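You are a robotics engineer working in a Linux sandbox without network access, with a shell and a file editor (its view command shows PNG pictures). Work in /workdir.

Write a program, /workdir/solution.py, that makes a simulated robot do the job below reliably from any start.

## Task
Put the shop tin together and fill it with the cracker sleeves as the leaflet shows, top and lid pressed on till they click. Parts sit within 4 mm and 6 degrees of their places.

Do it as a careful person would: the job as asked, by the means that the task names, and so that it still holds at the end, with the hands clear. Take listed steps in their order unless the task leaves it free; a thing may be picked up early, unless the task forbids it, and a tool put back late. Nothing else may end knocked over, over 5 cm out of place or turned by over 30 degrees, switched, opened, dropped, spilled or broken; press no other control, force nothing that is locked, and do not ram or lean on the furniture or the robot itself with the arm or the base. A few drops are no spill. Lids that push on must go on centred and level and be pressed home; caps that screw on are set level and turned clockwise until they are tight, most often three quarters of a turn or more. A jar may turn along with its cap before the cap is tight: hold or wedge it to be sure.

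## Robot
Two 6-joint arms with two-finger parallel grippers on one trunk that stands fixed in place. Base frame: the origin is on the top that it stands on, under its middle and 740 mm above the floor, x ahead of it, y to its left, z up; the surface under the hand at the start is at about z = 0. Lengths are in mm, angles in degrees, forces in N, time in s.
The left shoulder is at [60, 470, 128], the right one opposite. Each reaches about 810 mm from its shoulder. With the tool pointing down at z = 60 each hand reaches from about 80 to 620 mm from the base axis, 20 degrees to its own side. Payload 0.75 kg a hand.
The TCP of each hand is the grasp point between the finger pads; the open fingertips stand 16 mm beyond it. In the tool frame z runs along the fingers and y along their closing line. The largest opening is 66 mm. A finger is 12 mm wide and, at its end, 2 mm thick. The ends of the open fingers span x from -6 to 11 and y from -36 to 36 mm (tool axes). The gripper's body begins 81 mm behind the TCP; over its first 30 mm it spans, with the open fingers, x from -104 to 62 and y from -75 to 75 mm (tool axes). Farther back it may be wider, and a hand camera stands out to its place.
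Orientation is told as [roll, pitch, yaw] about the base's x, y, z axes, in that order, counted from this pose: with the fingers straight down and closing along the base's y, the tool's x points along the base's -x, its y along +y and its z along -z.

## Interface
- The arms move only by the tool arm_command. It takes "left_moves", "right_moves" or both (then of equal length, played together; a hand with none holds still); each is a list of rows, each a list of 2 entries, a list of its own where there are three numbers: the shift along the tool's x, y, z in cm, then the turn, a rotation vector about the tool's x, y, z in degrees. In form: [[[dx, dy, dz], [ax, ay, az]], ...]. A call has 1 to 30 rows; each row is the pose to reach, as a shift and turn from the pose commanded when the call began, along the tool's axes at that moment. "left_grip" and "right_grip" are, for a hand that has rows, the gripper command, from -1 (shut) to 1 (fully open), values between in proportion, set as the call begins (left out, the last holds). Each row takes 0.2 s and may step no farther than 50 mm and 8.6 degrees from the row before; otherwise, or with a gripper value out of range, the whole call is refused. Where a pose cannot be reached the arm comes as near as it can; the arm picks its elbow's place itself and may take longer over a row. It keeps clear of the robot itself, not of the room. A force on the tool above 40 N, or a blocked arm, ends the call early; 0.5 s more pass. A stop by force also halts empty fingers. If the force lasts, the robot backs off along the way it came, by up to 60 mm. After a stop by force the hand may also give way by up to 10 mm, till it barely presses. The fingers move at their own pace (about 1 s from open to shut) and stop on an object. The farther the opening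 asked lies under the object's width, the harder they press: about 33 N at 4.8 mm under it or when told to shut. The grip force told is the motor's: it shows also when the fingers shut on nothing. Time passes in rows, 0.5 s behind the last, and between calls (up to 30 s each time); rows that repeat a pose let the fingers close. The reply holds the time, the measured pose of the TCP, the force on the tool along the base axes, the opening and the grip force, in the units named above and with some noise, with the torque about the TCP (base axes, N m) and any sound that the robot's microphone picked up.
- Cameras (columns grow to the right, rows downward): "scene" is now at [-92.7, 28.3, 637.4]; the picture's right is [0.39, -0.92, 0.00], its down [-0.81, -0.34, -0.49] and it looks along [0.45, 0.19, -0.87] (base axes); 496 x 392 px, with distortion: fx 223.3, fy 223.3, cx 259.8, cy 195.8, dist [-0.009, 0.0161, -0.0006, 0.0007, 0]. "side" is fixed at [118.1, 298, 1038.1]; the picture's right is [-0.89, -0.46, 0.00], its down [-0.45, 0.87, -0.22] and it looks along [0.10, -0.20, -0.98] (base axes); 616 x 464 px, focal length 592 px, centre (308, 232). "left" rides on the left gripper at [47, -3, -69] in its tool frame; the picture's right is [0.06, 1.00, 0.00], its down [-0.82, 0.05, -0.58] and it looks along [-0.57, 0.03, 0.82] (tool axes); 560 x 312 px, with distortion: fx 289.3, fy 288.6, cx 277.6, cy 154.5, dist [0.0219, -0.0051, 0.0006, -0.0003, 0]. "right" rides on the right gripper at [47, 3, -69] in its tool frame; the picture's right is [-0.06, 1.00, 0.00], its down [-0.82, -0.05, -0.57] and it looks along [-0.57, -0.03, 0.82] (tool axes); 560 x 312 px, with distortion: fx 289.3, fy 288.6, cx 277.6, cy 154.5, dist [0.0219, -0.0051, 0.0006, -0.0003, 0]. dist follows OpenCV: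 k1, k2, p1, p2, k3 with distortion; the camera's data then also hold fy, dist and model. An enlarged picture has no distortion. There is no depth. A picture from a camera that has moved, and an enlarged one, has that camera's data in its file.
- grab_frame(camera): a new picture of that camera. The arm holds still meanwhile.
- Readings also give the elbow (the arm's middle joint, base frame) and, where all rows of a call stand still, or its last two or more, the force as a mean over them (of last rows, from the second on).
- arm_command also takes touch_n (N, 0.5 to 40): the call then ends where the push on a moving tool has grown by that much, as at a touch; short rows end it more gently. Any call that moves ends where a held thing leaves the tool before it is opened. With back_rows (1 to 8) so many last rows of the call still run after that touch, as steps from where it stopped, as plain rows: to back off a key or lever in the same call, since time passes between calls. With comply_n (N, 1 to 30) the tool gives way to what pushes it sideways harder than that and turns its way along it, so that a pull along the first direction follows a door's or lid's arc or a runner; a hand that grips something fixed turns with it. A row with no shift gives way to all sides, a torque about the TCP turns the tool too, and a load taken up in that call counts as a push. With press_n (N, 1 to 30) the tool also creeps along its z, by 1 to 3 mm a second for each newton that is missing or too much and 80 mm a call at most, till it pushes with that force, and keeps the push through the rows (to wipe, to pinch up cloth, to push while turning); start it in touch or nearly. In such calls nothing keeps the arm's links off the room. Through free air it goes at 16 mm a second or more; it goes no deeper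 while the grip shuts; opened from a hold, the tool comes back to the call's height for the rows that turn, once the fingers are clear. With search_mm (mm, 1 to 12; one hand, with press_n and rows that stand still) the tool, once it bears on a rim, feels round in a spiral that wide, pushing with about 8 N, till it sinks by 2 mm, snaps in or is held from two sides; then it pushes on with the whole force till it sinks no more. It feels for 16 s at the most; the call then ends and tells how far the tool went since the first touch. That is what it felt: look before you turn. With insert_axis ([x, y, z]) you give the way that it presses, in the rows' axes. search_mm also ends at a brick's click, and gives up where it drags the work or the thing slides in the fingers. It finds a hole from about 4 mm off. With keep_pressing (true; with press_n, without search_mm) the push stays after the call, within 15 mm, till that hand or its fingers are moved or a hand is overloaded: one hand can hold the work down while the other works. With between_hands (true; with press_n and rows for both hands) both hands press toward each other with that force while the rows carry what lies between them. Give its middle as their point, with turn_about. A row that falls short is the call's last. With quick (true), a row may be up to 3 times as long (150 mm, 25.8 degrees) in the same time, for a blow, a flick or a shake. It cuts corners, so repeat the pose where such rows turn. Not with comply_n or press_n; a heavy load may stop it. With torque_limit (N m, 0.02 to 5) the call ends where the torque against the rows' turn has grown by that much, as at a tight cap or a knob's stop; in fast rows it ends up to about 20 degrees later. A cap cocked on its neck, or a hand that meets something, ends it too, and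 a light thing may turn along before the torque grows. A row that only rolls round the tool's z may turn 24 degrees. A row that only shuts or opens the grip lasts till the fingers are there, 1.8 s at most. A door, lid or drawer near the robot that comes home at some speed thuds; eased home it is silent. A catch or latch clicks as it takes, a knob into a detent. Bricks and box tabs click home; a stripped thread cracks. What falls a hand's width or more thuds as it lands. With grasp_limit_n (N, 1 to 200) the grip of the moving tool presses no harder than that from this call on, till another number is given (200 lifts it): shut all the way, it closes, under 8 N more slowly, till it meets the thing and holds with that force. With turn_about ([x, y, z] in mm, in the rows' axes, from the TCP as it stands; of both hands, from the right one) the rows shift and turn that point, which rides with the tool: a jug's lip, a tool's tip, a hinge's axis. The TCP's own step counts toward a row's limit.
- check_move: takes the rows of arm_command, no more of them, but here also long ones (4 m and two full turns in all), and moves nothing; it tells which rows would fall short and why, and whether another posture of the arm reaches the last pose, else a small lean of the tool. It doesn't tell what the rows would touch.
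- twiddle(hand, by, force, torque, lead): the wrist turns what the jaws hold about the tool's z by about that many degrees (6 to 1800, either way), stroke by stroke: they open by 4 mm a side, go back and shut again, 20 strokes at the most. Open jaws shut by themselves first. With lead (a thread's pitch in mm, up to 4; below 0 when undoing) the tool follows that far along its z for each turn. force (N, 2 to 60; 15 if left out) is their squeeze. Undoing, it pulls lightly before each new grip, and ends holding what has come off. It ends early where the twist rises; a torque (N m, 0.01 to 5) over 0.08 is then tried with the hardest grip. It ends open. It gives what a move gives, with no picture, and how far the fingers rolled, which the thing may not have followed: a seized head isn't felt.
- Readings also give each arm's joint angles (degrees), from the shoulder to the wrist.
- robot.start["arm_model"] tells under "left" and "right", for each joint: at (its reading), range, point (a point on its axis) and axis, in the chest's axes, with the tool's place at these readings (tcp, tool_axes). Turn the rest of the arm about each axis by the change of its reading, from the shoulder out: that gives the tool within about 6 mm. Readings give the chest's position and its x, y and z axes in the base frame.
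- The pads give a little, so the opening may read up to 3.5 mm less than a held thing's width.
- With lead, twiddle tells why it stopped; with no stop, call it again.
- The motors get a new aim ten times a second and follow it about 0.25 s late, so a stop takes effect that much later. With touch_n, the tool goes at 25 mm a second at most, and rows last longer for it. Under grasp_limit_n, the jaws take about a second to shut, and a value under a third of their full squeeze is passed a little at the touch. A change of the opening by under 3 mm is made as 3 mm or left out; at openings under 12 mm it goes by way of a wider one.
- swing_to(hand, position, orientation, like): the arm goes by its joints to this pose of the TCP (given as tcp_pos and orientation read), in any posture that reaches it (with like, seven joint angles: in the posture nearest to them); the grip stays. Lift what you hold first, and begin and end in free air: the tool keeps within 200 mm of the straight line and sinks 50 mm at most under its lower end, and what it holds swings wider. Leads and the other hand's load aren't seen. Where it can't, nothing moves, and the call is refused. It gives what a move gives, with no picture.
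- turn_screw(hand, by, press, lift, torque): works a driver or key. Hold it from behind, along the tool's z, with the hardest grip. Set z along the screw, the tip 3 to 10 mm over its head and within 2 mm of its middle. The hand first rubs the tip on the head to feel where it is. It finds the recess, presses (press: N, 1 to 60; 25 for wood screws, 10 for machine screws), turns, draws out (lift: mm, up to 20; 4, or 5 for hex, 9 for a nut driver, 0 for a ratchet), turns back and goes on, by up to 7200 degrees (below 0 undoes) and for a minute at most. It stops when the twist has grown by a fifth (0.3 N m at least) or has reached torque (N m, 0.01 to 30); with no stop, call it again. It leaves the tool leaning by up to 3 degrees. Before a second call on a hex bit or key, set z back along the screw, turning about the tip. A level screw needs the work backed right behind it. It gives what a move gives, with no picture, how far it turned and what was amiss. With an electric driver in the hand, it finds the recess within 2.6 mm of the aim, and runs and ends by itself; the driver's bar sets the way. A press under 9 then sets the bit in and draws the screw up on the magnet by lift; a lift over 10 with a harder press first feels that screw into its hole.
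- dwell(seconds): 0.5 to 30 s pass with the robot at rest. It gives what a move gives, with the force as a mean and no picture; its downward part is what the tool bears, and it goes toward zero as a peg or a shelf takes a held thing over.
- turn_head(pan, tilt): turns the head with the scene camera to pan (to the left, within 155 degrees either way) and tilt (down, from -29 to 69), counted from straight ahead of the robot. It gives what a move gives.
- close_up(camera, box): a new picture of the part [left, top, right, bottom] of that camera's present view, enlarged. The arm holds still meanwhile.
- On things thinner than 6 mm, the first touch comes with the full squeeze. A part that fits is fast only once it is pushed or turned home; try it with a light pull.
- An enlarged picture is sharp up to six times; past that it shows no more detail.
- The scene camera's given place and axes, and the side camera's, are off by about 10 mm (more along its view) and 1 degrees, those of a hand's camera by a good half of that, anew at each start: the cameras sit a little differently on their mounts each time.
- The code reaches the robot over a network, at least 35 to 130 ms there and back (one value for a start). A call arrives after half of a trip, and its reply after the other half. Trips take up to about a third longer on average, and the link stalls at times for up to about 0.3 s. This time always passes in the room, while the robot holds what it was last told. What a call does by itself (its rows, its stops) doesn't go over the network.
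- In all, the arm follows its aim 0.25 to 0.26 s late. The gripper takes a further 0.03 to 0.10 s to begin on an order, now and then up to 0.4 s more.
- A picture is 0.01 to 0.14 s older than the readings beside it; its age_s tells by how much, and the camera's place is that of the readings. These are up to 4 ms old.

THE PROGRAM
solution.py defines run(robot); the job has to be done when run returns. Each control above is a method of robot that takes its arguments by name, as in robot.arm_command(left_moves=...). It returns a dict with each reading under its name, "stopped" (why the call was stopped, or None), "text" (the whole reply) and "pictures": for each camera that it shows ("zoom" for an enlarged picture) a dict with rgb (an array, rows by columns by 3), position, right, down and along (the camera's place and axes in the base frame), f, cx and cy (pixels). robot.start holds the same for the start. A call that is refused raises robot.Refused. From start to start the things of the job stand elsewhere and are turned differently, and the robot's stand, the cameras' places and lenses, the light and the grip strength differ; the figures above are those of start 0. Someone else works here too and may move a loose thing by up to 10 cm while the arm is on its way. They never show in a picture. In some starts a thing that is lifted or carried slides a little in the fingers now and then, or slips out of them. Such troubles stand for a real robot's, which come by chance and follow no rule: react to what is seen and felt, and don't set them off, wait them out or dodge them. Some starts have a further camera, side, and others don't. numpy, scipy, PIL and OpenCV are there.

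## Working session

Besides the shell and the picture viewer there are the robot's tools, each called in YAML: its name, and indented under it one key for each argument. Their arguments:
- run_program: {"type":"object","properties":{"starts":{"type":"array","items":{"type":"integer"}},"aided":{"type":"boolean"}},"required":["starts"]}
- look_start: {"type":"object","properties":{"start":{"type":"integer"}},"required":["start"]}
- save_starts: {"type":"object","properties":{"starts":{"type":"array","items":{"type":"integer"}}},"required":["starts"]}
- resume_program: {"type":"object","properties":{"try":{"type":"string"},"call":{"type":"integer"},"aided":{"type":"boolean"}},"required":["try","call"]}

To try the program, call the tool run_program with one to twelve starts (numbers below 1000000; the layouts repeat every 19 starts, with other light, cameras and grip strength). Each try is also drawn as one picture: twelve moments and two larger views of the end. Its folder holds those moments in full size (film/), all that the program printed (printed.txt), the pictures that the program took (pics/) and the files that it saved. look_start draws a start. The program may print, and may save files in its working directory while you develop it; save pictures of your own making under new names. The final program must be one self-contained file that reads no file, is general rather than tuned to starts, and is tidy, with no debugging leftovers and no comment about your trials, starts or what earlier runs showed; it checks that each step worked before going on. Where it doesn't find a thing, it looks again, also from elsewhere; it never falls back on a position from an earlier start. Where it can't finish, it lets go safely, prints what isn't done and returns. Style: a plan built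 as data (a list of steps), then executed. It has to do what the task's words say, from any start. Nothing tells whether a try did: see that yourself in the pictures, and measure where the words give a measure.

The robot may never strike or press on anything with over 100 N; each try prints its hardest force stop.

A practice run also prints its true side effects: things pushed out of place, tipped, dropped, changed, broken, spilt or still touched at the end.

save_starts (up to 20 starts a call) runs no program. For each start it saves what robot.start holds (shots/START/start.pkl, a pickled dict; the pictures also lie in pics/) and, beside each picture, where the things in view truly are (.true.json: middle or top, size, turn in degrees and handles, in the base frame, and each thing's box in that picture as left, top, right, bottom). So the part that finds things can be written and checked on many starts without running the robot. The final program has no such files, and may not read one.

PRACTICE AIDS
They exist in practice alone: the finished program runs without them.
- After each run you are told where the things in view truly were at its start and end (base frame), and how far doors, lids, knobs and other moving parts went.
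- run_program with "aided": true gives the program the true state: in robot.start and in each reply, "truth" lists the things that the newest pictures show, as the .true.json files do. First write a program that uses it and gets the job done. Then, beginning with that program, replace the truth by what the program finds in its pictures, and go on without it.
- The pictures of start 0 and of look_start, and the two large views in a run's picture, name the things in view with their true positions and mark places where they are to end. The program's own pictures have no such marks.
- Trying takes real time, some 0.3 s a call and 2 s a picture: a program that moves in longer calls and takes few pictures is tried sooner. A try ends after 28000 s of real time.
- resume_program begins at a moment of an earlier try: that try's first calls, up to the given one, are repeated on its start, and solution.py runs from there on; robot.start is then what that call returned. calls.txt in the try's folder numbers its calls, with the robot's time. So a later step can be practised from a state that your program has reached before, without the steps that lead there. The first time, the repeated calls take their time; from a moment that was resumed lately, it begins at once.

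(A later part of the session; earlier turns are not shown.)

```bash
cd /workdir && ls && python ev.py 025 | grep -v "snap\|click" | head -120
```

```text
aid.py
cal.pkl
d1.py
d2.py
dev.py
e1.py
e2.py
e3.py
e4.py
e5.py
e6.py
e7.py
ed.py
ev.py
ex.py
ex2.py
ex3.py
ex4.py
ex_full.py
ex_press.py
ex_shift.py
fin.py
fk.py
g1.pkl
g1.py
g2.pkl
g2.py
g3.py
g4.py
geo.py
gr.py
lf.py
lf2.py
lf3.py
logwrap.py
lst.py
mem.py
mk.sh
mont.py
mv.py
off.py
ov.py
ov2.py
ov3.py
p1.py
pc.py
pc2.py
pc3.py
pics
runs
s1.py
sb.py
sc.py
sc2.py
sc3.py
sc4.py
sc5.py
sc6.py
sc7.py
sd.py
sd2.py
servo.pkl
shots
sleeves.pkl
sleeves2.pkl
solution.py
src
src_013
src_015
src_019
src_024
src_025
src_old
start0
sv.py
sv2.py
sv3.py
sv4.py
sv5.py
t.py
t1.py
t2.py
t3.py
t4.py
t5.py
t6.py
t7.py
t8.py
t9.py
t_ang.py
t_find.py
t_null.py
t_sl.py
t_v.py
tr.py
truth.py
v
vf.py
wl.py
xlib.py
## 025_start1027 836/1176 f308 check lid 0.7 181 [-0.1 -0 pane(63.3,0,0) pane(62.1,-1,0) pane(63.2,1,0) w(-2,0,0;0) b(-2,-1,0;0) g(33,31)=1.9 g(-31,-30)=0.6 p(-30,31)=0.6 p(31,-31)=0.5 top(0,0,131) lid(0,0,163)
## 025_start1034 880/1223 f307 check lid 0.76 180 [-0.2 0 pane(62.6,-0,0) pane(62.4,2,0) pane(62.5,-1,0) w(0,0,0;0) b(-1,1,0;0) g(30,31)=1.2 g(-33,-30)=2.4 p(30,-31)=1.4 p(-32,30)=1.9 top(0,0,131) lid(0,0,163)
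## 025_start1035 946/1394 f329 check lid 0.7 179 [-0.5 -0 pane(63.3,-1,0) pane(62.5,1,0) pane(62.4,-0,0) w(-1,0,0;0) b(-0,-1,0;0) g(32,33)=2.0 g(-31,-31)=0.4 p(-31,30)=0.6 p(31,-29)=1.6 top(0,0,131) lid(0,0,163)
    509/767 f216 TROUBLE the pink sleeve does not sit in its seat
## 025_start1036 867/1278 f296 check lid 0.74 180 [0.5 0. pane(62.5,-1,0) pane(61.7,0,0) pane(62.6,-0,0) w(0,0,0;0) b(0,0,0;0) g(29,32)=2.6 g(-30,-31)=1.4 p(-33,31)=2.0 p(30,-30)=1.1 top(0,0,131) lid(0,0,163)
## 025_start1037 820/1199 f291 check lid 0.72 177 [-0.1 0 pane(63.2,-1,0) pane(62.3,1,0) pane(62.3,-1,0) w(1,-1,0;0) b(2,-1,0;0) g(-32,-29)=1.8 g(32,29)=1.8 p(-31,29)=2.3 p(30,-33)=1.9 top(-0,0,131) lid(-0,0,163)
## 025_start1038 868/1288 f317 check lid 0.7 179 [0.2 0.2 pane(63.1,-1,-0) pane(63.1,-1,-0) pane(63.0,-1,-0) w(0,-1,-0;0) b(0,-1,-0;0) g(-30,-30)=1.5 g(29,31)=1.6 p(-31,31)=0.5 p(32,-30)=0.9 top(0,0,131) lid(0,0,163)
## 025_start1039 843/1202 f288 check lid 0.74 180 [0.6 0. pane(61.3,-1,-0) pane(62.3,-1,-0) pane(64.2,-1,-0) w(-2,1,-0;-1) b(-1,-0,-0;-1) g(-30,-31)=0.6 g(32,30)=1.3 p(31,-30)=0.6 p(-30,32)=1.3 top(-0,0,131) lid(-0,0,163)
## 025_start1040 869/1290 f321 check lid 0.66 180 [-0.6 - pane(63.0,0,-0) pane(63.0,-0,-0) pane(63.0,0,-0) w(-0,-1,-0;0) b(0,0,-0;1) g(32,31)=0.5 g(-31,-31)=0.6 p(-30,30)=0.9 p(32,-32)=1.4 top(0,0,131) lid(0,0,163)
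## 025_start1041 908/1372 f301 check lid 0.62 180 [0.3 0. pane(63.0,-1,0) pane(63.0,0,0) pane(63.0,-1,0) w(-1,0,0;0) b(0,0,0;0) g(31,32)=1.0 g(-32,-31)=1.0 p(-31,31)=0.0 p(31,-31)=0.0 top(0,0,131) lid(0,0,163)
    529/794 f205 TROUBLE the pink sleeve stands 3.1 mm aside
## 025_start1042 865/1227 f303 check lid 0.59 179 [0.1 -0 pane(63.1,2,0) pane(62.2,-0,0) pane(63.1,2,0) w(1,-1,0;0) b(1,-1,0;0) g(-33,-31)=2.4 g(30,32)=1.0 p(-31,31)=0.5 p(32,-30)=1.0 top(0,0,131) lid(0,0,163)
```

```bash
cd /workdir && python fin.py && wc -l solution.py && sed -n 1,420p solution.py
```

```text
1711 lines; long: []
unused in faces {'eye', 'pose'}
unused in evidence {'scale'}
unused in evidence {'scale'}
unused in look_round {'step'}
unused in take_stock {'step'}
unused in calibrate {'step'}
once: ['run', '__call__']
1710 solution.py
import collections
import contextlib
import functools
import itertools

import cv2
import numpy as np
from scipy.spatial.distance import cdist
from scipy.spatial.transform import Rotation


# ---------------------------------------------------------------- geometry

UP = np.array([0.0, 0.0, 1.0])
TOOL_DOWN = np.diag([-1.0, 1.0, -1.0])


def unit(v):
    v = np.asarray(v, float)
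    return v / np.maximum(np.linalg.norm(v, axis=-1, keepdims=True), 1e-9)


def rot(vector):
    """Rotation matrix of a rotation vector in degrees."""
    return Rotation.from_rotvec(np.radians(vector)).as_matrix()


def rotvec(matrix):
    return np.degrees(Rotation.from_matrix(matrix).as_rotvec())


def frame(position=(0, 0, 0), axes=np.eye(3)):
    """A pose, or a stack of poses, as homogeneous matrices."""
    pose = np.zeros(np.broadcast_shapes(np.shape(position)[:-1], np.shape(axes)[:-2]) + (4, 4))
    pose[..., :3, :3], pose[..., :3, 3], pose[..., 3, 3] = axes, position, 1
    return pose


def placed(x=0.0, y=0.0, z=0.0, yaw=0.0):
    return frame((x, y, z), rot([0, 0, yaw]))


def inv(pose):
    return frame(-pose[:3, :3].T @ pose[:3, 3], pose[:3, :3].T)


def apply(pose, points):
    return np.asarray(points, float) @ pose[:3, :3].T + pose[:3, 3]


def wrap(angle, period=360.0):
    return (angle + period / 2) % period - period / 2


def heading(v):
    return float(np.degrees(np.arctan2(v[1], v[0])))


def yaw_of(pose):
    return heading(pose[:3, 0])


def moved(pose, twist, pivot):
    """The pose shifted by twist[:3] and turned by twist[3:] (degrees) about the pivot."""
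    turn = rot(twist[3:])
    return frame(pivot + twist[:3] - turn @ pivot, turn) @ pose


def twist_between(start, end, pivot):
    step = end @ inv(start)
    return np.r_[apply(step, pivot) - pivot, rotvec(step[:3, :3])]


def tool_pose(position, orientation):
    return frame(position, Rotation.from_euler("xyz", orientation, degrees=True).as_matrix() @ TOOL_DOWN)


def orientation_of(pose):
    return Rotation.from_matrix(pose[:3, :3] @ TOOL_DOWN).as_euler("xyz", degrees=True)


def camera_pose(picture):
    u, _, vt = np.linalg.svd(np.array([picture["right"], picture["down"], picture["along"]], float).T)
    return frame(picture["position"], u @ vt)


def between(start, end, millimetres, degrees):
    """Poses along the straight way from the start (left out) to the end, no farther apart than given."""
    twist = twist_between(start, end, start[:3, 3])
    count = int(max(np.linalg.norm(twist[:3]) / millimetres, np.linalg.norm(twist[3:]) / degrees)) + 1
    return np.array([moved(start, twist * (k + 1) / count, start[:3, 3]) for k in range(count)])


def freedom(shift, turn, axes=np.eye(3)):
    """Columns are twists of one standard deviation, along and about the given axes."""
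    spread = np.zeros((6, 6))
    spread[:3, :3] = axes * np.broadcast_to(shift, 3)
    spread[3:, 3:] = axes * np.broadcast_to(turn, 3)
    return spread[:, np.abs(spread).sum(0) > 0]


# ---------------------------------------------------------------- solids, for clearance and lines of sight


class Box:
    def __init__(self, low, high, pose=np.eye(4)):
        self.low, self.high = np.array(low, float), np.array(high, float)
        self.pose, self.back = pose, inv(pose)
        self.corners = apply(pose, list(itertools.product(*zip(low, high))))

    def at(self, pose):
        return Box(self.low, self.high, pose @ self.pose)

    def distance(self, points):
        local = apply(self.back, points)
        return outside(np.maximum(self.low - local, local - self.high))

    def span(self, origin, way):
        """Where lines, in the solid's own axes, enter and leave it."""
        a, b = (self.low - origin) / way, (self.high - origin) / way
        return np.minimum(a, b).max(-1), np.maximum(a, b).min(-1)

    def cuts(self, eye, points, beyond=False):
        """Whether the line of sight to each point (or on past it) runs through the solid."""
        origin = apply(self.back, eye)
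        enter, leave = self.span(origin, apply(self.back, points) - origin + 1e-9)
        return (enter < leave) & (leave > 0) & (beyond | (enter < 1))


class Drum(Box):
    """A cylinder about the z axis of its pose."""

    def __init__(self, radius, bottom, top, pose=np.eye(4)):
        super().__init__([-radius, -radius, bottom], [radius, radius, top], pose)
        self.radius = radius

    def at(self, pose):
        return Drum(self.radius, self.low[2], self.high[2], pose @ self.pose)

    def distance(self, points):
        x, y, z = apply(self.back, points).T
        return outside(np.c_[np.hypot(x, y) - self.radius, np.maximum(self.low[2] - z, z - self.high[2])])

    def span(self, origin, way):
        enter, leave = super().span(origin, way)
        square = (way[..., :2] ** 2).sum(-1)
        middle = -(way[..., :2] @ origin[:2]) / square
        half = np.sqrt(np.maximum(middle ** 2 - (origin[:2] @ origin[:2] - self.radius ** 2) / square, 0))
        return np.maximum(enter, middle - half), np.minimum(leave, middle + half)


class Balls:
    """A body made of spheres, each given as x, y, z and radius."""

    def __init__(self, *parts):
        self.balls = np.vstack(parts)
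        self.centres, self.radii = self.balls[:, :3], self.balls[:, 3]
        self.corners = np.vstack([self.centres + sign * self.radii[:, None] for sign in (-1, 1)])

    def distance(self, points):
        return (cdist(points, self.centres) - self.radii).min(1)

    def cuts(self, eye, points, beyond=False):
        way, to = points - eye, self.centres - eye
        length = np.linalg.norm(way, axis=-1, keepdims=True)
        along = way @ to.T / length
        hit = (to ** 2).sum(1) - along ** 2 < self.radii ** 2
        return (hit & (along > 0) & (beyond | (along < length)) & ((to ** 2).sum(1) > (self.radii + 12) ** 2)).any(-1)

    def clearance(self, solids, enough=40.0):
        """The narrowest gap to any of the solids."""
        gap = enough
        for solid in solids:
            low, high = solid.corners.min(0), solid.corners.max(0)
            near = np.maximum(low - self.centres, self.centres - high).max(1) < self.radii + max(gap, 0)
            if near.any():
                gap = min(gap, (solid.distance(self.centres[near]) - self.radii[near]).min())
        return gap


def outside(gaps):
    return np.linalg.norm(np.maximum(gaps, 0), axis=-1) + np.minimum(gaps.max(-1), 0)


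def bar(start, end, radius):
    """A row of spheres between two points, or between two stacks of points."""
    count = int(np.linalg.norm(np.subtract(end, start), axis=-1).max() / radius) + 2
    centres = np.linspace(start, end, count).reshape(-1, 3)
    return np.c_[centres, np.full(len(centres), radius)]


def balls_at(poses, balls):
    """The spheres as they lie in one pose, or in all of a stack of poses."""
    poses = np.reshape(poses, (-1, 4, 4))
    centres = balls[:, :3] @ np.swapaxes(poses[:, :3, :3], 1, 2) + poses[:, None, :3, 3]
    return np.c_[centres.reshape(-1, 3), np.tile(balls[:, 3], len(poses))]


def cut_by(solids, eye, points, beyond=False):
    hit = np.zeros(np.shape(points)[:-1], bool)
    for solid in solids:
        hit |= solid.cuts(eye, points, beyond)
    return hit


# ---------------------------------------------------------------- kinematics

JOINTS = [0, 1, 3, 4, 5, 6]


class Chain:
    """Forward and inverse kinematics of one arm, built from the robot's own arm model."""

    def __init__(self, model, chest):
        self.zero = np.array(model["at"])[JOINTS]
        self.low, self.high = np.array(model["range"])[JOINTS].T
        self.points = apply(chest, np.array(model["point"])[JOINTS])
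        self.axes = unit(np.array(model["axis"])[JOINTS] @ chest[:3, :3].T)
        u, _, vt = np.linalg.svd(np.array(model["tool_axes"]).T)
        self.tool = chest @ frame(model["tcp"], u @ vt)

    def forward(self, angles):
        """The tool's pose and the places of the joints, for one set of joint angles or a stack of them."""
        pose, places = np.eye(4), []
        for point, axis, turn in zip(self.points, self.axes, np.moveaxis(angles - self.zero, -1, 0)):
            axes = rot(np.multiply.outer(turn, axis))
            pose = pose @ frame(point - axes @ point, axes)
            places.append(pose[..., :3, :3] @ point + pose[..., :3, 3])
        return pose @ self.tool, places

    def inverse(self, poses, offsets=0.0):
        """Elbow-up joint angles for a stack of tool poses, and each one's margin to the limits (degrees)."""
        poses = np.asarray(poses).reshape(-1, 4, 4)
        shoulder, elbow, wrist = self.points[[1, 2, 4]]
        upper, fore = np.linalg.norm(elbow - shoulder), np.linalg.norm(wrist - elbow)
        ahead = unit((wrist - shoulder) * [1, 1, 0])
        sense = np.sign(self.axes[1] @ np.cross(ahead, UP))
        steps = poses @ inv(self.tool)
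        to = steps[:, :3, :3] @ wrist + steps[:, :3, 3] - shoulder
        span = np.linalg.norm(to, axis=1)
        bend = np.arccos(np.clip((span ** 2 - upper ** 2 - fore ** 2) / (2 * upper * fore), -1, 1))
        rise = np.arcsin(to[:, 2] / span) + np.arctan2(fore * np.sin(bend), upper + fore * np.cos(bend))
        rise0, slope0 = (np.arctan2(v[2], v @ ahead) for v in (elbow - shoulder, wrist - elbow))
        turns = np.zeros((len(poses), 6))
        turns[:, 0] = signed_angle(ahead, to, self.axes[0])
        turns[:, 1] = sense * (rise - rise0)
        turns[:, 2] = sense * (rise - bend - slope0) - turns[:, 1]
        about = lambda joint: Rotation.from_rotvec(turns[:, joint, None] * self.axes[joint])
        rest = (about(0) * about(1) * about(2)).inv() * Rotation.from_matrix(steps[:, :3, :3])
        roll, pitch, spin = self.axes[3:]
        aimed = rest.apply(spin)
        turns[:, 3] = signed_angle(spin, aimed, roll)
        turns[:, 4] = signed_angle(spin, about(3).inv().apply(aimed), pitch)
        turns[:, 5] = signed_angle(pitch, ((about(3) * about(4)).inv() * rest).apply(pitch), spin)
        angles = wrap(self.zero + np.degrees(turns))
        read = angles - offsets
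        margin = np.minimum.reduce([np.minimum(read - self.low, self.high - read).min(1), np.degrees(bend) - 14,
                                    read[:, 4] - 15, 110 - abs(read[:, 3])])
        return angles, margin


def signed_angle(start, end, axis):
    """The turn about the axis (radians) that takes the one direction toward the other."""
    along = (np.asarray(start) @ axis) * (np.asarray(end) @ axis)
    return np.arctan2(np.cross(start, end) @ axis, (start * end).sum(-1) - along)


# ---------------------------------------------------------------- pictures and model fitting


def soft(x, low, high):
    return np.clip((x - low) / (high - low), 0, 1)


class View:
    """A pinhole camera in its pose, and the solids that stand in its way."""

    def __init__(self, picture, pose, blockers=()):
        self.f, self.centre = picture["f"], np.array([picture["cx"], picture["cy"]])
        self.size = np.array(picture["rgb"].shape[1::-1])
        self.pose, self.blockers = pose, list(blockers)

    def depth(self, points):
        return apply(inv(self.pose), points)[..., 2]

    def project(self, points):
        local = apply(inv(self.pose), points)
        return self.centre + self.f * local[..., :2] / np.maximum(local[..., 2:], 1.0)

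    def ray(self, pixels):
        flat = (np.asarray(pixels, float) - self.centre) / self.f
        return np.concatenate([flat, np.ones_like(flat[..., :1])], -1) @ self.pose[:3, :3].T

    def on_plane(self, pixels, height):
        ray, eye = self.ray(pixels), self.pose[:3, 3]
        return eye + ray * (height - eye[2]) / np.minimum(ray[..., 2:], -1e-3)

    def inside(self, pixels, margin=3):
        return ((pixels >= margin) & (pixels <= self.size - 1 - margin)).all(-1)


class Shot(View):
    """An undistorted picture, balanced so that the table is grey."""

    def __init__(self, picture, pose, white, blockers=()):
        super().__init__(picture, pose, blockers)
        self.rgb = picture["rgb"].astype(np.float32) / np.float32(white)
        self.layers = {}

    def layer(self, name, grain=0):
        """A derived picture: smoothed, a colour's mask, that mask with gaps of a grain filled, or a slope."""
        if (name, grain) not in self.layers:
            if name == "smooth":
                layer = cv2.GaussianBlur(self.rgb, (0, 0), 0.9)
            elif name == "tone":
                layer = np.sqrt(self.layer("smooth") + 4)
            elif isinstance(name, tuple):
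                layer = cv2.Sobel(self.layer(name[0], grain), cv2.CV_32F, *name[1:], scale=0.125)
            elif grain:
                disc = cv2.getStructuringElement(cv2.MORPH_ELLIPSE, (2 * grain + 1,) * 2)
                layer = cv2.GaussianBlur(cv2.morphologyEx(self.layer(name), cv2.MORPH_CLOSE, disc), (0, 0), grain / 4)
            else:
                layer = likeness(np.log(self.layer("smooth") + 8), name).astype(np.float32)
            self.layers[name, grain] = layer
        return self.layers[name, grain]

    def sample(self, name, pixels, grain=0):
        return sample(self.layer(name, grain), pixels)

    def along(self, name, pixels, normal, grain=0):
        """A layer's values at the pixels, each as a mean along an edge with the given normal."""
        beside = pixels + np.linspace(-4, 4, 5)[:, None, None, None] * normal[..., ::-1] * [1, -1]
        return np.atleast_3d(self.sample(name, beside, grain).mean(0))

    def slope(self, name, pixels, normal, grain=0):
        """A layer's change per pixel across such edges."""
        across, down = (self.along((name, *order), pixels, normal, grain) for order in ((1, 0), (0, 1)))
        return across * normal[..., :1] + down * normal[..., 1:]


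def sample(layer, pixels):
    flat = pixels.reshape(-1, pixels.shape[-2], 2).astype(np.float32)
    values = cv2.remap(layer, flat[..., 0], flat[..., 1], cv2.INTER_LINEAR, borderMode=cv2.BORDER_REPLICATE)
    return values.reshape(pixels.shape[:-1] + values.shape[2:])


# The tint of each material: the logarithms of red and of blue over green, with the table as grey.
TINTS = {"blue": (-0.42, 0.42), "red": (1.0, -0.18), "pink": (0.5, 0.34), "green": (-0.19, -0.38),
         "brown": (0.17, -0.24)}
PALE = {"paper": (4.92, 5.04), "white": (4.0, 4.3)}


def likeness(logs, colour):
    """How much each pixel looks like the material."""
    tint = logs[..., [0, 2]] - logs[..., [1]]
    if colour in PALE:
        return soft(logs[..., 1], *PALE[colour]) * soft(-np.linalg.norm(tint - [0.04, -0.05], axis=-1), -0.2, -0.1)
    wanted = np.array(TINTS[colour])
    return soft(tint @ wanted / (wanted @ wanted), 0.22, 0.55) * soft(unit(tint) @ unit(wanted), 0.84, 0.94)


def line(start, end, step=3.0):
    """Points along a straight edge, each followed by its direction."""
    start, end = np.array(start, float), np.array(end, float)
    count = max(1, int(round(np.linalg.norm(end - start) / step)))
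    share = (np.arange(count)[:, None] + 0.5) / count
    return np.hstack([start + share * (end - start), np.tile(unit(end - start), (count, 1))])


def circle(radius, height, step=2.5):
    angle = np.linspace(0, 2 * np.pi, int(2 * np.pi * radius / step), endpoint=False)
    c, s = np.cos(angle), np.sin(angle)
    return np.c_[radius * c, radius * s, height + 0 * c, -s, c, 0 * c]


def outline(x, y, z):
    ring = [[-x, -y, z], [x, -y, z], [x, y, z], [-x, y, z]]
    return np.vstack([line(ring[k - 1], ring[k]) for k in range(4)])


def edges_at(pose, edges):
    return np.hstack([apply(pose, edges[:, :3]), edges[:, 3:] @ pose[:3, :3].T])


def rim_of(edges, solids, eye, width, depth):
    """The edge points that lie no deeper than given behind the solids, and on which side free air is."""
    if np.isfinite(depth):
        edges = edges[~cut_by(solids, eye, edges[:, :3] - depth * unit(edges[:, :3] - eye))]
    aside = unit(np.cross(edges[:, :3] - eye, edges[:, 3:]))
    solid = [cut_by(solids, eye, edges[:, :3] + sign * width * aside, True) for sign in (-1, 1)]
    return edges, solid[0].astype(int) - solid[1]


class Model:
    """A kind of thing: the edges by which it is recognised, its solids and its colour.

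    It is searched for in the given yaws and looks much the same every period (degrees). A find must reach
    the merit `enough`, a fit in a known place the score `sure`.
    """

    clear, rough = False, 0.0

    def __init__(self, edges, solids, colour, yaws=(0,), period=360, enough=0.55, sure=0.25):
        self.edges, self.solids, self.colour = np.vstack(edges), solids, colour
        self.yaws, self.period, self.enough, self.sure = yaws, period, enough, sure
        corners = np.vstack([solid.corners for solid in solids])
        self.bounds = Box(corners.min(0), corners.max(0))
        self.height = self.bounds.high[2]
        sides = [np.linspace(a, b, int((b - a) / 14) + 2) for a, b in zip(self.bounds.low, self.bounds.high)]
        grid = np.array(list(itertools.product(*sides)))
        gaps = np.min([solid.distance(grid) for solid in solids], axis=0)
        self.skin = np.pad(grid[(gaps < 2) & (gaps > -12)], ((0, 0), (0, 1)), constant_values=2)
        middle = self.bounds.corners.mean(0)
        self.cloud = middle + 0.88 * (np.random.default_rng(0).permutation(self.skin)[:140, :3] - middle)

    def at(self, pose):
        return [solid.at(pose) for solid in self.solids]

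    def corners(self, pose):
        return apply(pose, self.bounds.corners)
```

```bash
cd /workdir && sed -n 420,860p solution.py
```

```text
        return apply(pose, self.bounds.corners)

    def faces(self, pose, eye):
        """Whether the eye can tell the thing from what it stands in."""
        return True

    def visible(self, eye):
        """The edge points seen from the eye, and on which side of each lies free air (0: neither)."""
        return rim_of(self.edges, self.solids, eye, 0.7, 0.6)

    def evidence(self, shot, pixels, normal, air, scale):
        """The strength of the edge at each place along the search lines, and how well it suits this thing."""
        strength = np.linalg.norm(shot.slope("tone", pixels, normal), axis=-1)
        before, after = (shot.sample(self.colour, pixels + sign * 2.2 * normal) for sign in (-1, 1))
        unlike = 0.1 if self.colour == "white" else 0.7
        agrees = np.where(air > 0, before * (1 - unlike * after),
                          np.where(air < 0, after * (1 - unlike * before), 0.4 * (before + after)))
        return strength, saturated(strength, 0.13) * agrees


def saturated(value, half):
    return value ** 2 / (value ** 2 + half ** 2)


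class Glass(Model):
    """A clear plate, known by the way that it dims and tints what lies behind its outline."""

    clear = True

    def faces(self, pose, eye):
        return abs(unit(eye - apply(pose, 0.8 * self.height * UP)) @ pose[:3, 1]) > 0.3

    def visible(self, eye):
        edges, air = rim_of(self.edges, self.solids, eye, 0.4, np.inf)
        return edges[air != 0], air[air != 0]

    def evidence(self, shot, pixels, normal, air, scale):
        inner, outer = (shot.along("smooth", pixels + sign * 2.6 * air[..., None] * normal, normal) for sign in (-1, 1))
        tint = np.array([0.83, 1.0, 1.0])
        added = inner - 0.54 * outer
        sheen = np.clip(added @ tint / (tint @ tint), 26, 75)[..., None]
        expected = 0.54 * outer + sheen * tint
        change = np.sqrt(outer + 4) - np.sqrt(expected + 4)
        strength = np.maximum((shot.slope("tone", pixels, normal) * air[..., None] * unit(change)).sum(-1), 0)
        misfit = np.linalg.norm(inner - expected, axis=-1) / (2 + 0.12 * np.linalg.norm(outer - expected, axis=-1))
        return strength, saturated(strength, 0.07) * np.exp(-0.5 * misfit ** 2)


class Sleeve(Model):
    """A stack of ragged crackers in clear film, known by the outline of its colour and by the rosette on top."""

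    rough = 2.0

    def __init__(self, colour, rosette):
        super().__init__([circle(25, 2), circle(22.5, 119)], [Drum(25, 0, 126)], colour, enough=0.85, sure=0.42)
        self.stack, self.rosette, self.ring = [Drum(25, 1, 119)], rosette, circle(11, 120.5, 0.5)

    def visible(self, eye):
        beside = heading(eye) + np.array([-1, 1]) * np.degrees(np.arccos(min(25 / np.hypot(*eye[:2]), 1)))
        flanks = [edges_at(placed(yaw=yaw), line([25.5, 0, 4], [25.5, 0, 116])) for yaw in beside]
        edges, air = rim_of(np.vstack([self.edges] + flanks), self.stack, eye, 2.5, np.inf)
        ring = self.ring[unit(eye - self.ring[:, :3])[:, 2] > 0.5]
        return np.vstack([edges[air != 0], ring]), np.r_[air[air != 0], np.full(len(ring), -1)]

    def evidence(self, shot, pixels, normal, air, scale):
        grain = int(np.clip(3.5 / scale, 2, 14))
        own, other = (shot.slope(colour, pixels, normal, grain)[..., 0] for colour in (self.colour, self.rosette))
        strength = np.maximum(air * (other - own), 0)
        return strength, saturated(strength * (grain / 4 + 0.8), 0.12)


Sight = collections.namedtuple("Sight", "points pixels pixel normal air push")
Matches = collections.namedtuple("Matches", "slopes offsets weights pixel points")
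Fit = collections.namedtuple("Fit", "pose score count information")


def sight(view, model, pose):
    """The model's edge points in view: where they appear, and how far each shifts across its edge per mm."""
    eye = view.pose[:3, 3]
    edges, air = model.visible(apply(inv(pose), eye))
    edges = edges_at(pose, edges)
    points = edges[:, :3]
    pixels, pixel = view.project(points), view.depth(points) / view.f
    rate = lambda way: (view.project(points + 0.1 * way) - pixels) * pixel[:, None] / 0.1
    along = rate(edges[:, 3:])
    keep = view.inside(pixels) & (pixel * view.f > 30) & (np.linalg.norm(along, axis=1) > 0.25)
    keep[keep] = ~cut_by(view.blockers, eye, points[keep])
    normal = unit(np.c_[-along[:, 1], along[:, 0]])
    push = np.stack([(rate(axis) * normal).sum(1) for axis in np.eye(3)], 1)
    return Sight(*(values[keep] for values in (points, pixels, pixel, normal, air, push)))


def slopes_about(points, push, pivot):
    return np.hstack([push, np.radians(np.cross(points - pivot, push))])


def find_edges(shot, model, pose, pivot, reach):
    """Searches across each visible edge of the model, up to reach mm, for candidates in the picture."""
    points, pixels, pixel, normal, air, push = sight(shot, model, pose)
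    if not len(points):
        return None
    reach += 1.5 * model.rough
    steps = int(np.clip(reach / np.median(pixel) / 0.7, 5, 90))
    offsets = np.linspace(-reach, reach, 2 * steps + 1)
    search = pixels[:, None] + (offsets / pixel[:, None])[..., None] * normal[:, None]
    strength, weight = model.evidence(shot, search, normal[:, None], air[:, None], np.median(pixel))
    left, mid, right = strength[:, :-2], strength[:, 1:-1], strength[:, 2:]
    weight = (weight * shot.inside(search, 2))[:, 1:-1] * ((mid > left) & (mid >= right))
    exact = offsets[1:-1] + reach / steps * 0.5 * (left - right) / np.minimum(left - 2 * mid + right, -1e-6)
    best = np.argsort(-weight, axis=1)[:, :8]
    return Matches(slopes_about(points, push, pivot), np.take_along_axis(exact, best, 1),
                   np.take_along_axis(weight, best, 1), np.maximum(pixel, model.rough), points)


def agreement(matches, shifts, blur):
    """For each hypothesis and edge point, the weight and the offset of its best candidate."""
    width = np.maximum(blur, 0.8 * matches.pixel)[:, None]
    value = matches.weights * np.exp(-0.5 * ((matches.offsets - shifts[..., None]) / width) ** 2)
    best = value.argmax(-1)
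    return value.max(-1), matches.offsets[np.arange(len(width)), best]


def best_step(matches, spread, state, blur, scatter):
    """The change of state that lays the edges best on their candidates: random starts, then annealing."""
    slopes = matches.slopes @ spread
    count, size = slopes.shape
    doubt = count / 150
    trials = np.zeros((1, size))
    if scatter:
        trials = np.vstack([trials, np.random.default_rng(0).normal(size=(3000, size)) * scatter])
        grid, some = np.arange(-60, 61) * blur / 3, np.arange(0, count, count // 700 + 1)
        table = agreement(Matches(*(part[some] for part in matches)), grid[:, None], blur)[0] * count / len(some)
        cells = np.clip(np.rint(trials @ slopes[some].T / (blur / 3)) + 60, 0, 120).astype(int)
        merit = table[cells, np.arange(len(some))].sum(1) - 0.5 * doubt * ((trials + state) ** 2).sum(1)
        trials = trials[np.r_[0, np.argsort(-merit)[:24]]]
    for width in np.repeat(blur * 0.55 ** np.arange(4), 3):
        weight, offset = agreement(matches, trials @ slopes.T, width)
        weight = weight / np.maximum(width, 0.8 * matches.pixel) ** 2
        normal = np.einsum("tn,ni,nj->tij", weight, slopes, slopes, optimize=True) + doubt * np.eye(size)
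        trials = np.linalg.solve(normal, ((weight * offset) @ slopes - doubt * state)[..., None])[..., 0]
    merit = agreement(matches, trials @ slopes.T, width)[0].sum(1) - 0.5 * doubt * ((trials + state) ** 2).sum(1)
    return trials[merit.argmax()]


def fit(shots, model, guess, spread, pivot=None):
    """The pose, near the guess and within the given freedom, in which the model matches the shots."""
    pivot = guess[:3, 3] if pivot is None else pivot
    arms = model.corners(guess) - pivot
    sway = spread[:3].T[:, None] + np.cross(np.radians(spread[3:].T[:, None]), arms)
    doubt = float(np.sqrt((sway ** 2).sum((0, 2)).mean() / 2))
    stages = [(2.5 * doubt + 2, max(doubt / 3.5, 0.8), 1.0), (doubt + 2, max(doubt / 7, 0.7), 0.3), (2.0, 0.5, 0),
              (1.5, 0.3, 0)]
    state, pose = np.zeros(spread.shape[1]), guess
    for reach, blur, scatter in stages:
        centre = pivot + (spread @ state)[:3]
        found = [m for m in (find_edges(shot, model, pose, centre, reach) for shot in shots) if m is not None]
        if not found:
            return Fit(guess, 0.0, 0, np.zeros((6, 6)))
        matches = Matches(*(np.concatenate([pad(part, name) for part in parts])
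                            for name, parts in zip(Matches._fields, zip(*found))))
        step = best_step(matches, spread, state, blur, scatter)
        state = state + step
        pose = moved(guess, spread @ state, pivot)
    weight = agreement(matches, matches.slopes @ spread @ step, 0.3)[0]
    slopes = slopes_about(matches.points, matches.slopes[:, :3], pose[:3, 3])
    information = (slopes.T * weight / np.maximum(matches.pixel, 0.3) ** 2) @ slopes / 10
    return Fit(pose, float(weight.mean()), len(weight), information)


def pad(part, name):
    return np.pad(part, ((0, 0), (0, 8 - part.shape[1]))) if name in ("offsets", "weights") else part


def search(shot, parts, spots, yaws, claimed=()):
    """Poses on the table, best first, in which the parts (models with their places in a group) cover their colours.

    What lies behind a blocker doesn't count against a pose; what a claimed solid covers doesn't count at all.
    The same colour far around, as of a wall, counts against it.
    """
    eye, first = shot.pose[:3, 3], parts[0][0]
    coarse = np.stack(np.meshgrid(*(np.arange(1.5, n, 4) for n in shot.size)), -1)
    floor = shot.on_plane(coarse.reshape(-1, 2), 0)
    hidden, taken = (cv2.resize(np.float32(cut_by(solids, eye, floor)).reshape(coarse.shape[:2]), tuple(shot.size))
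                     for solids in (shot.blockers, claimed))
    mask = np.max([shot.layer(model.colour, 2) for model, _ in parts], axis=0)
    merit = np.maximum(mask - 0.4, (mask - 0.4) * (1 - hidden)) * (1 - cv2.dilate(taken, np.ones((5, 5))))
    cloud = np.vstack([apply(pose, model.cloud) for model, pose in parts])
    rim = outline(*(first.bounds.high[:2] + 14), 0)[::5, :3]

    def merits(points):
        pixels = shot.project(spots[:, None] + points)
        return sample(merit, pixels) * shot.inside(pixels, 0)

    spots = spots[sample(cv2.blur(np.maximum(merit, 0), (21, 21)), shot.project(spots + cloud.mean(0) * UP)) > 0.02]
    if not len(spots):
        return
    scores = []
    for yaw in yaws:
        inner, outer = (apply(placed(yaw=yaw), points) for points in (cloud, rim))
        near = (spots - eye)[:, :2] @ outer[:, :2].T < 0
        scores.append(merits(inner).mean(1) - 1.5 * (np.maximum(merits(outer), 0) * near).sum(1) / near.sum(1))
    window = int(2.5 * np.linalg.norm(np.ptp(cloud, axis=0)) * shot.f / np.median(shot.depth(spots))) + 1
    around = sample(cv2.blur(mask, (window, window)), shot.project(spots + cloud.mean(0) * UP))
    scores, best = np.max(scores, axis=0) - 0.6 * np.maximum(around - 0.15, 0), np.argmax(scores, axis=0)
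    while scores.max() > 0:
        k = scores.argmax()
        yield scores[k], placed(*spots[k], yaws[best[k]])
        scores[np.linalg.norm(spots - spots[k], axis=1) < first.bounds.high[:2].mean()] = 0


# ---------------------------------------------------------------- the parts (mm, origin under the middle)


def tin_models():
    """The tin, and its windows alone. Wall 0 faces its -y, the others follow anticlockwise; wall 2 is solid."""
    edges, windows, solids = [], [], [Box([-68, -68, 0], [68, 68, 4])]
    for wall in range(4):
        lines = [line([-65, -65, 115], [65, -65, 115]), line([-68, -68, 115], [68, -68, 115]),
                 line([-68, -68, 0], [68, -68, 0], 5), line([-68, -68, 0], [-68, -68, 100])]
        boxes = [Box([-69, -70.7, 104], [69, -68, 108])]
        turn = placed(yaw=90 * wall)
        if wall != 2:
            for y in (-68, -65):
                ring = [[-44, y, 24], [44, y, 24], [44, y, 96], [-44, y, 96]]
                windows += [edges_at(turn, line(ring[k - 1], ring[k], 4)) for k in range(4)]
            boxes += [Box([-68, -68, 0], [68, -65, 24]), Box([-68, -68, 96], [68, -65, 115]),
                      Box([-68, -68, 0], [-44, -65, 115]), Box([44, -68, 0], [68, -65, 115]),
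                      Box([-56, -60.3, 0], [-45, -57.3, 113]), Box([45, -60.3, 0], [56, -57.3, 113])]
        else:
            boxes.append(Box([-68, -68, 0], [68, -65, 115]))
        edges.append(edges_at(turn, np.vstack(lines)))
        solids += [box.at(turn) for box in boxes]
    return Model(edges + windows, solids, "blue", range(0, 90, 9), 90), Model(windows, solids, "blue")


def box_edges(x, y, height):
    posts = [line([i * x, j * y, 0], [i * x, j * y, height]) for i in (-1, 1) for j in (-1, 1)]
    return [outline(x, y, 0), outline(x, y, height)] + posts


def plate_model(kind, width, height, colour):
    x = width / 2
    return kind(box_edges(x, 1.5, height), [Box([-x, -1.5, 0], [x, 1.5, height])], colour)


def block_model():
    slots = [line([-50, y + side, 34], [50, y + side, 34]) for y in SLOTS for side in (-2.5, 2.5)]
    return Model(box_edges(50, 108, 34) + slots, [Box([-50, -108, 0], [50, 108, 34])], "brown", range(0, 360, 9), 180)


def top_model():
    collar = [Box([42.1, -5.5, 32], [44.2, 5.5, 50.1], placed(yaw=yaw)) for yaw in range(0, 360, 15)]
    return Model(box_edges(72, 72, 32) + [circle(44.6, 50.3), circle(42, 50.3)],
                 [Box([-72, -72, 0], [72, 72, 32])] + collar, "blue", range(0, 90, 9), 90, sure=0.2)


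def leaflet_model():
    slope = frame((0, -94, 8), rot([-30, 0, 0]))
    ring = apply(slope, [[-210, 0, 0], [210, 0, 0], [210, 0, 297], [-210, 0, 297]])
    return Model([line(ring[k - 1], ring[k], 6) for k in range(4)], [Box([-210, 0, 0], [210, 4, 297], slope)], "paper",
                 range(-120, -59, 6), enough=0.45)


SLOTS = (-90, -45, 0, 45, 90)
TIN, WINDOWS = tin_models()
BLOCK, TOP, LEAFLET = block_model(), top_model(), leaflet_model()
PANE = plate_model(Glass, 104, 124, None)
WHITE, BROWN = plate_model(Model, 118, 100, "white"), plate_model(Model, 118, 100, "brown")
PINK, GREEN = Sleeve("pink", "green"), Sleeve("green", "pink")
LID = Model([circle(49, 0), circle(49, 16.5)], [Drum(49, 0, 16.5), Drum(12.5, 16.5, 40)], "red")


def grasps(points, yaws, tilts):
    """Tool poses at points of a part, turned about its upright axis and tilted about the closing line."""
    return np.array([placed(yaw=yaw) @ frame(point, rot([0, tilt, 0]) @ TOOL_DOWN)
                     for point in points for yaw in yaws for tilt in tilts])


# How a kind of part is handled: the jaws' opening to take it, their range while they hold it and their opening to
# let it go, the squeeze, how it may sway about the tool's axes, the heights of its foot above the tin and where it
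# enters, the turns about its upright axis that leave it the same, and whether it stands loose in its seat.
Kind = collections.namedtuple("Kind", "model grasps opening held release squeeze sway hover entry turns loose")
HALF, QUARTER, ANY = (0, 180), (0, 90, 180, 270), range(0, 360, 15)
TILTS = (0, 12, -12, 24, -24, 36, -36, 48, -48, 60, -60)
PLATE = Kind(None, None, opening=26, held=(0.7, 6), release=12, squeeze=200, sway=(0.4, 1.5, 0.4), hover=146,
             entry=128, turns=HALF, loose=False)
STACK = Kind(None, grasps([(0, 0, 122)], ANY, TILTS), opening=66, held=(38, 54), release=57, squeeze=6,
             sway=(0.15, 0.15, 0.15), hover=146, entry=130, turns=ANY, loose=True)
KINDS = {
    "pane": PLATE._replace(model=PANE, grasps=grasps([(x, 0, 115) for x in (0, -18, 18)], HALF, TILTS), release=10,
                           hover=134, entry=115),
    "white divider": PLATE._replace(model=WHITE, grasps=grasps([(-22, 0, 91), (22, 0, 91)], HALF, TILTS)),
    "brown divider": PLATE._replace(model=BROWN, grasps=grasps([(-28, 0, 91), (28, 0, 91)], HALF, TILTS)),
    "pink sleeve": STACK._replace(model=PINK),
    "green sleeve": STACK._replace(model=GREEN),
    "top": Kind(TOP, grasps([(0, -43.3, 53), (0, 43.3, 53)], ANY, (0, 8, -8, 16, -16, 24, -24)), opening=22,
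                held=(0.7, 6), release=14, squeeze=200, sway=(1, 1.5, 2), hover=148, entry=115, turns=QUARTER,
                loose=False),
    "lid": Kind(LID, grasps([(0, 0, 37)], ANY, TILTS), opening=50, held=(18, 29), release=44, squeeze=200,
                sway=(1, 1.5, 1), hover=175, entry=156, turns=ANY, loose=False),
}

# Where open fingers press on the very middle of a part: wedged into the top's collar, or astride the lid's knob.
PRESSES = {"top": (grasps([(0, 0, 54)], ANY, TILTS), 66),
           "lid": (grasps([(0, 0, 17)], ANY, TILTS) @ placed(z=-16), 46)}

# Seats are in the tin's axes: its solid wall is the back one, at +y.
Step = collections.namedtuple("Step", "action what kind seat", defaults=(None, None))
PLAN = [
    Step("look_round", "find the tin"),
    Step("calibrate", "calibrate the hands and cameras on the tin"),
    Step("take_stock", "find the parts"),
    Step("fit_in", "fit the front pane", "pane", placed(0, -61.5, 4)),
    Step("fit_in", "fit the right pane", "pane", placed(61.5, 0, 4, 90)),
    Step("fit_in", "fit the left pane", "pane", placed(-61.5, 0, 4, 90)),
    Step("fit_in", "fit the white divider", "white divider", placed(0, 0, 4)),
    Step("fit_in", "fit the brown divider", "brown divider", placed(0, 0, 4, 90)),
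    Step("fit_in", "put a pink sleeve in at the back left", "pink sleeve", placed(-31, 31, 4)),
    Step("fit_in", "put a pink sleeve in at the front right", "pink sleeve", placed(31, -31, 4)),
    Step("fit_in", "put a green sleeve in at the back right", "green sleeve", placed(31, 31, 4)),
    Step("fit_in", "put a green sleeve in at the front left", "green sleeve", placed(-31, -31, 4)),
    Step("press_on", "put the top on and press it till it clicks", "top", placed(0, 0, 105.5)),
    Step("press_on", "put the lid on and press it till it clicks", "lid", placed(0, 0, 143.5)),
]


# ---------------------------------------------------------------- the robot


class Trouble(Exception):
    """A step did not go as it should."""


def require(condition, complaint):
    if not condition:
        raise Trouble(complaint)


class Link:
    """The robot's controls. Every reply brings the hands' readings and the count of clicks up to date."""

    def __init__(self, robot):
        self.robot, self.start = robot, robot.start
        self.hands, self.clicks = [], 0

    def __call__(self, control, **arguments):
        try:
            reply = getattr(self.robot, control)(**arguments)
        except self.robot.Refused as refusal:
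            raise Trouble(f"{control} was refused: {refusal}") from None
        for hand in self.hands:
            if hand.name + "_tcp_pos" in reply:
                hand.note(reply)
        self.clicks += sum(str(reply.get("heard")).count(sound) for sound in ("snap", "click"))
        return reply


FULL_OPENING = 66.0
STILL = [[0, 0, 0], [0, 0, 0]]
# The joints trail their command, on the way down and on the way up, by their friction (degrees) and by their sag
# (degrees for each mm that one degree lifts the gripper).
FRICTION = np.array([[-0.19, 0.04, -0.67, -0.12, -0.19, -0.18], [0.16, 0.49, 0.34, 0.17, 0.24, 0.15]])
SAG = np.array([[0, 0.29, 0.027, 0.29, 0.15, 0], [0, 0.086, 0.053, 0.3, 0.15, 0]])
TABLE = np.array(list(itertools.product(np.arange(0, 740, 7.0), np.arange(-480, 560, 7.0), [0])))
FURNITURE = [Box([-2000, -2000, -100], [2000, 2000, 0]), Drum(55, 0, 45, placed(25)),
             Balls(bar([25, 0, 0], [-161, 0, 600], 38), [[-110, 0, 640, 80]])]
CLUTTER = Box([0, -900, 0], [900, 900, 135])  # where things that are no part of the job may stand


@functools.lru_cache(maxsize=None)
def gripper(opening):
    """Spheres that fill the fingers, the rail, the cameras and the wrist, in the tool's axes."""
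    parts, height = [], 1.6
    while height < 80:
        radius = max(0.75 + 0.225 * height, 1.6)
        half = 6 + 0.3 * height - radius
        for y in (-opening / 2 - radius, opening / 2 + radius):
            parts.append(bar([-half, y, 16 - height], [half, y, 16 - height], radius))
        height += 1.3 * radius
    parts += [bar([x, -60, -86], [x, 60, -86], 18) for x in (-16, 16)]
    parts += [bar([-40, y, -115], [-82, y, -115], 26) for y in (-8, 8)]
    return np.vstack(parts + [[[54, 0, -80, 17]], bar([0, 0, -125], [0, 0, -200], 38)])


class Camera:
    """A camera, with the errors of its mount as far as they are known."""

    def __init__(self, link, name, doubt):
        self.link, self.name = link, name
        self.lens = link.start["pictures"][name]
        self.size = np.array(self.lens["rgb"].shape[1::-1])
        self.doubt, self.error = np.array(doubt, float), np.zeros(len(doubt))
        self.told = camera_pose(self.lens)
        self.white = None

    def corrected(self, told, error):
        return moved(told, error, told[:3, 3])

    def outlook(self):
        return View(self.lens, self.corrected(self.told, self.error))

    def shoot(self, points=None):
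        """A new picture, enlarged to show the points."""
        low, high = np.zeros(2), self.size
        if points is not None:
            pixels = np.clip(self.outlook().project(points), 0, self.size)
            half = np.maximum(np.ptp(pixels, axis=0) / 2 + 6, self.size / 12)
            half = np.minimum(half, self.size / 2)
            middle = np.clip((pixels.min(0) + pixels.max(0)) / 2, half, self.size - half)
            low, high = middle - half, middle + half
        picture = self.link("close_up", camera=self.name, box=[int(v) for v in (*low, *high)])["pictures"]["zoom"]
        self.told = camera_pose(picture)
        return Shot(picture, self.corrected(self.told, self.error), 1.0 if self.white is None else self.white)

    def balance(self, blockers):
        """Takes the commonest colour of the table in view as grey, once."""
        if self.white is not None:
            return
        shot = self.shoot()
        spots = TABLE[shot.inside(shot.project(TABLE)) & (TABLE[:, 0] < 480) & (abs(TABLE[:, 1]) < 330)]
        spots = spots[~cut_by(blockers, shot.pose[:3, 3], spots)]
        colours = np.log(shot.sample("smooth", shot.project(spots)) + 1)[::len(spots) // 600 + 1]
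        tones = np.c_[colours[:, [0, 2]] - colours[:, [1]], colours[:, 1] / 4]
        alike = cdist(tones, tones) < 0.05
        self.white = np.exp(colours[alike[alike.sum(1).argmax()]].mean(0)) / 128


class Hand(Camera):
    """An arm with its gripper and camera. Its error is the camera mount's, followed by the joints' offsets."""

    def __init__(self, link, side):
        super().__init__(link, side, [6, 6, 7, 0.6, 0.6, 0.6, 1.5, 1, 1, 2.5, 2, 3])
        start = link.start
        self.chain = Chain(start["arm_model"][side], frame(start["chest position"], np.array(start["chest axes"]).T))
        self.command = tool_pose(start[side + "_tcp_pos"], start[side + "_orientation"])
        self.mount = inv(self.command) @ self.told
        self.friction = FRICTION
        self.rest = self.chain.inverse(tool_pose(self.chain.points[1] * [1, 0.94, 0] + [170, 0, 300], [0, 0, 0]))[0][0]
        self.load, self.random = None, np.random.default_rng(0)
        self.note(start)
```

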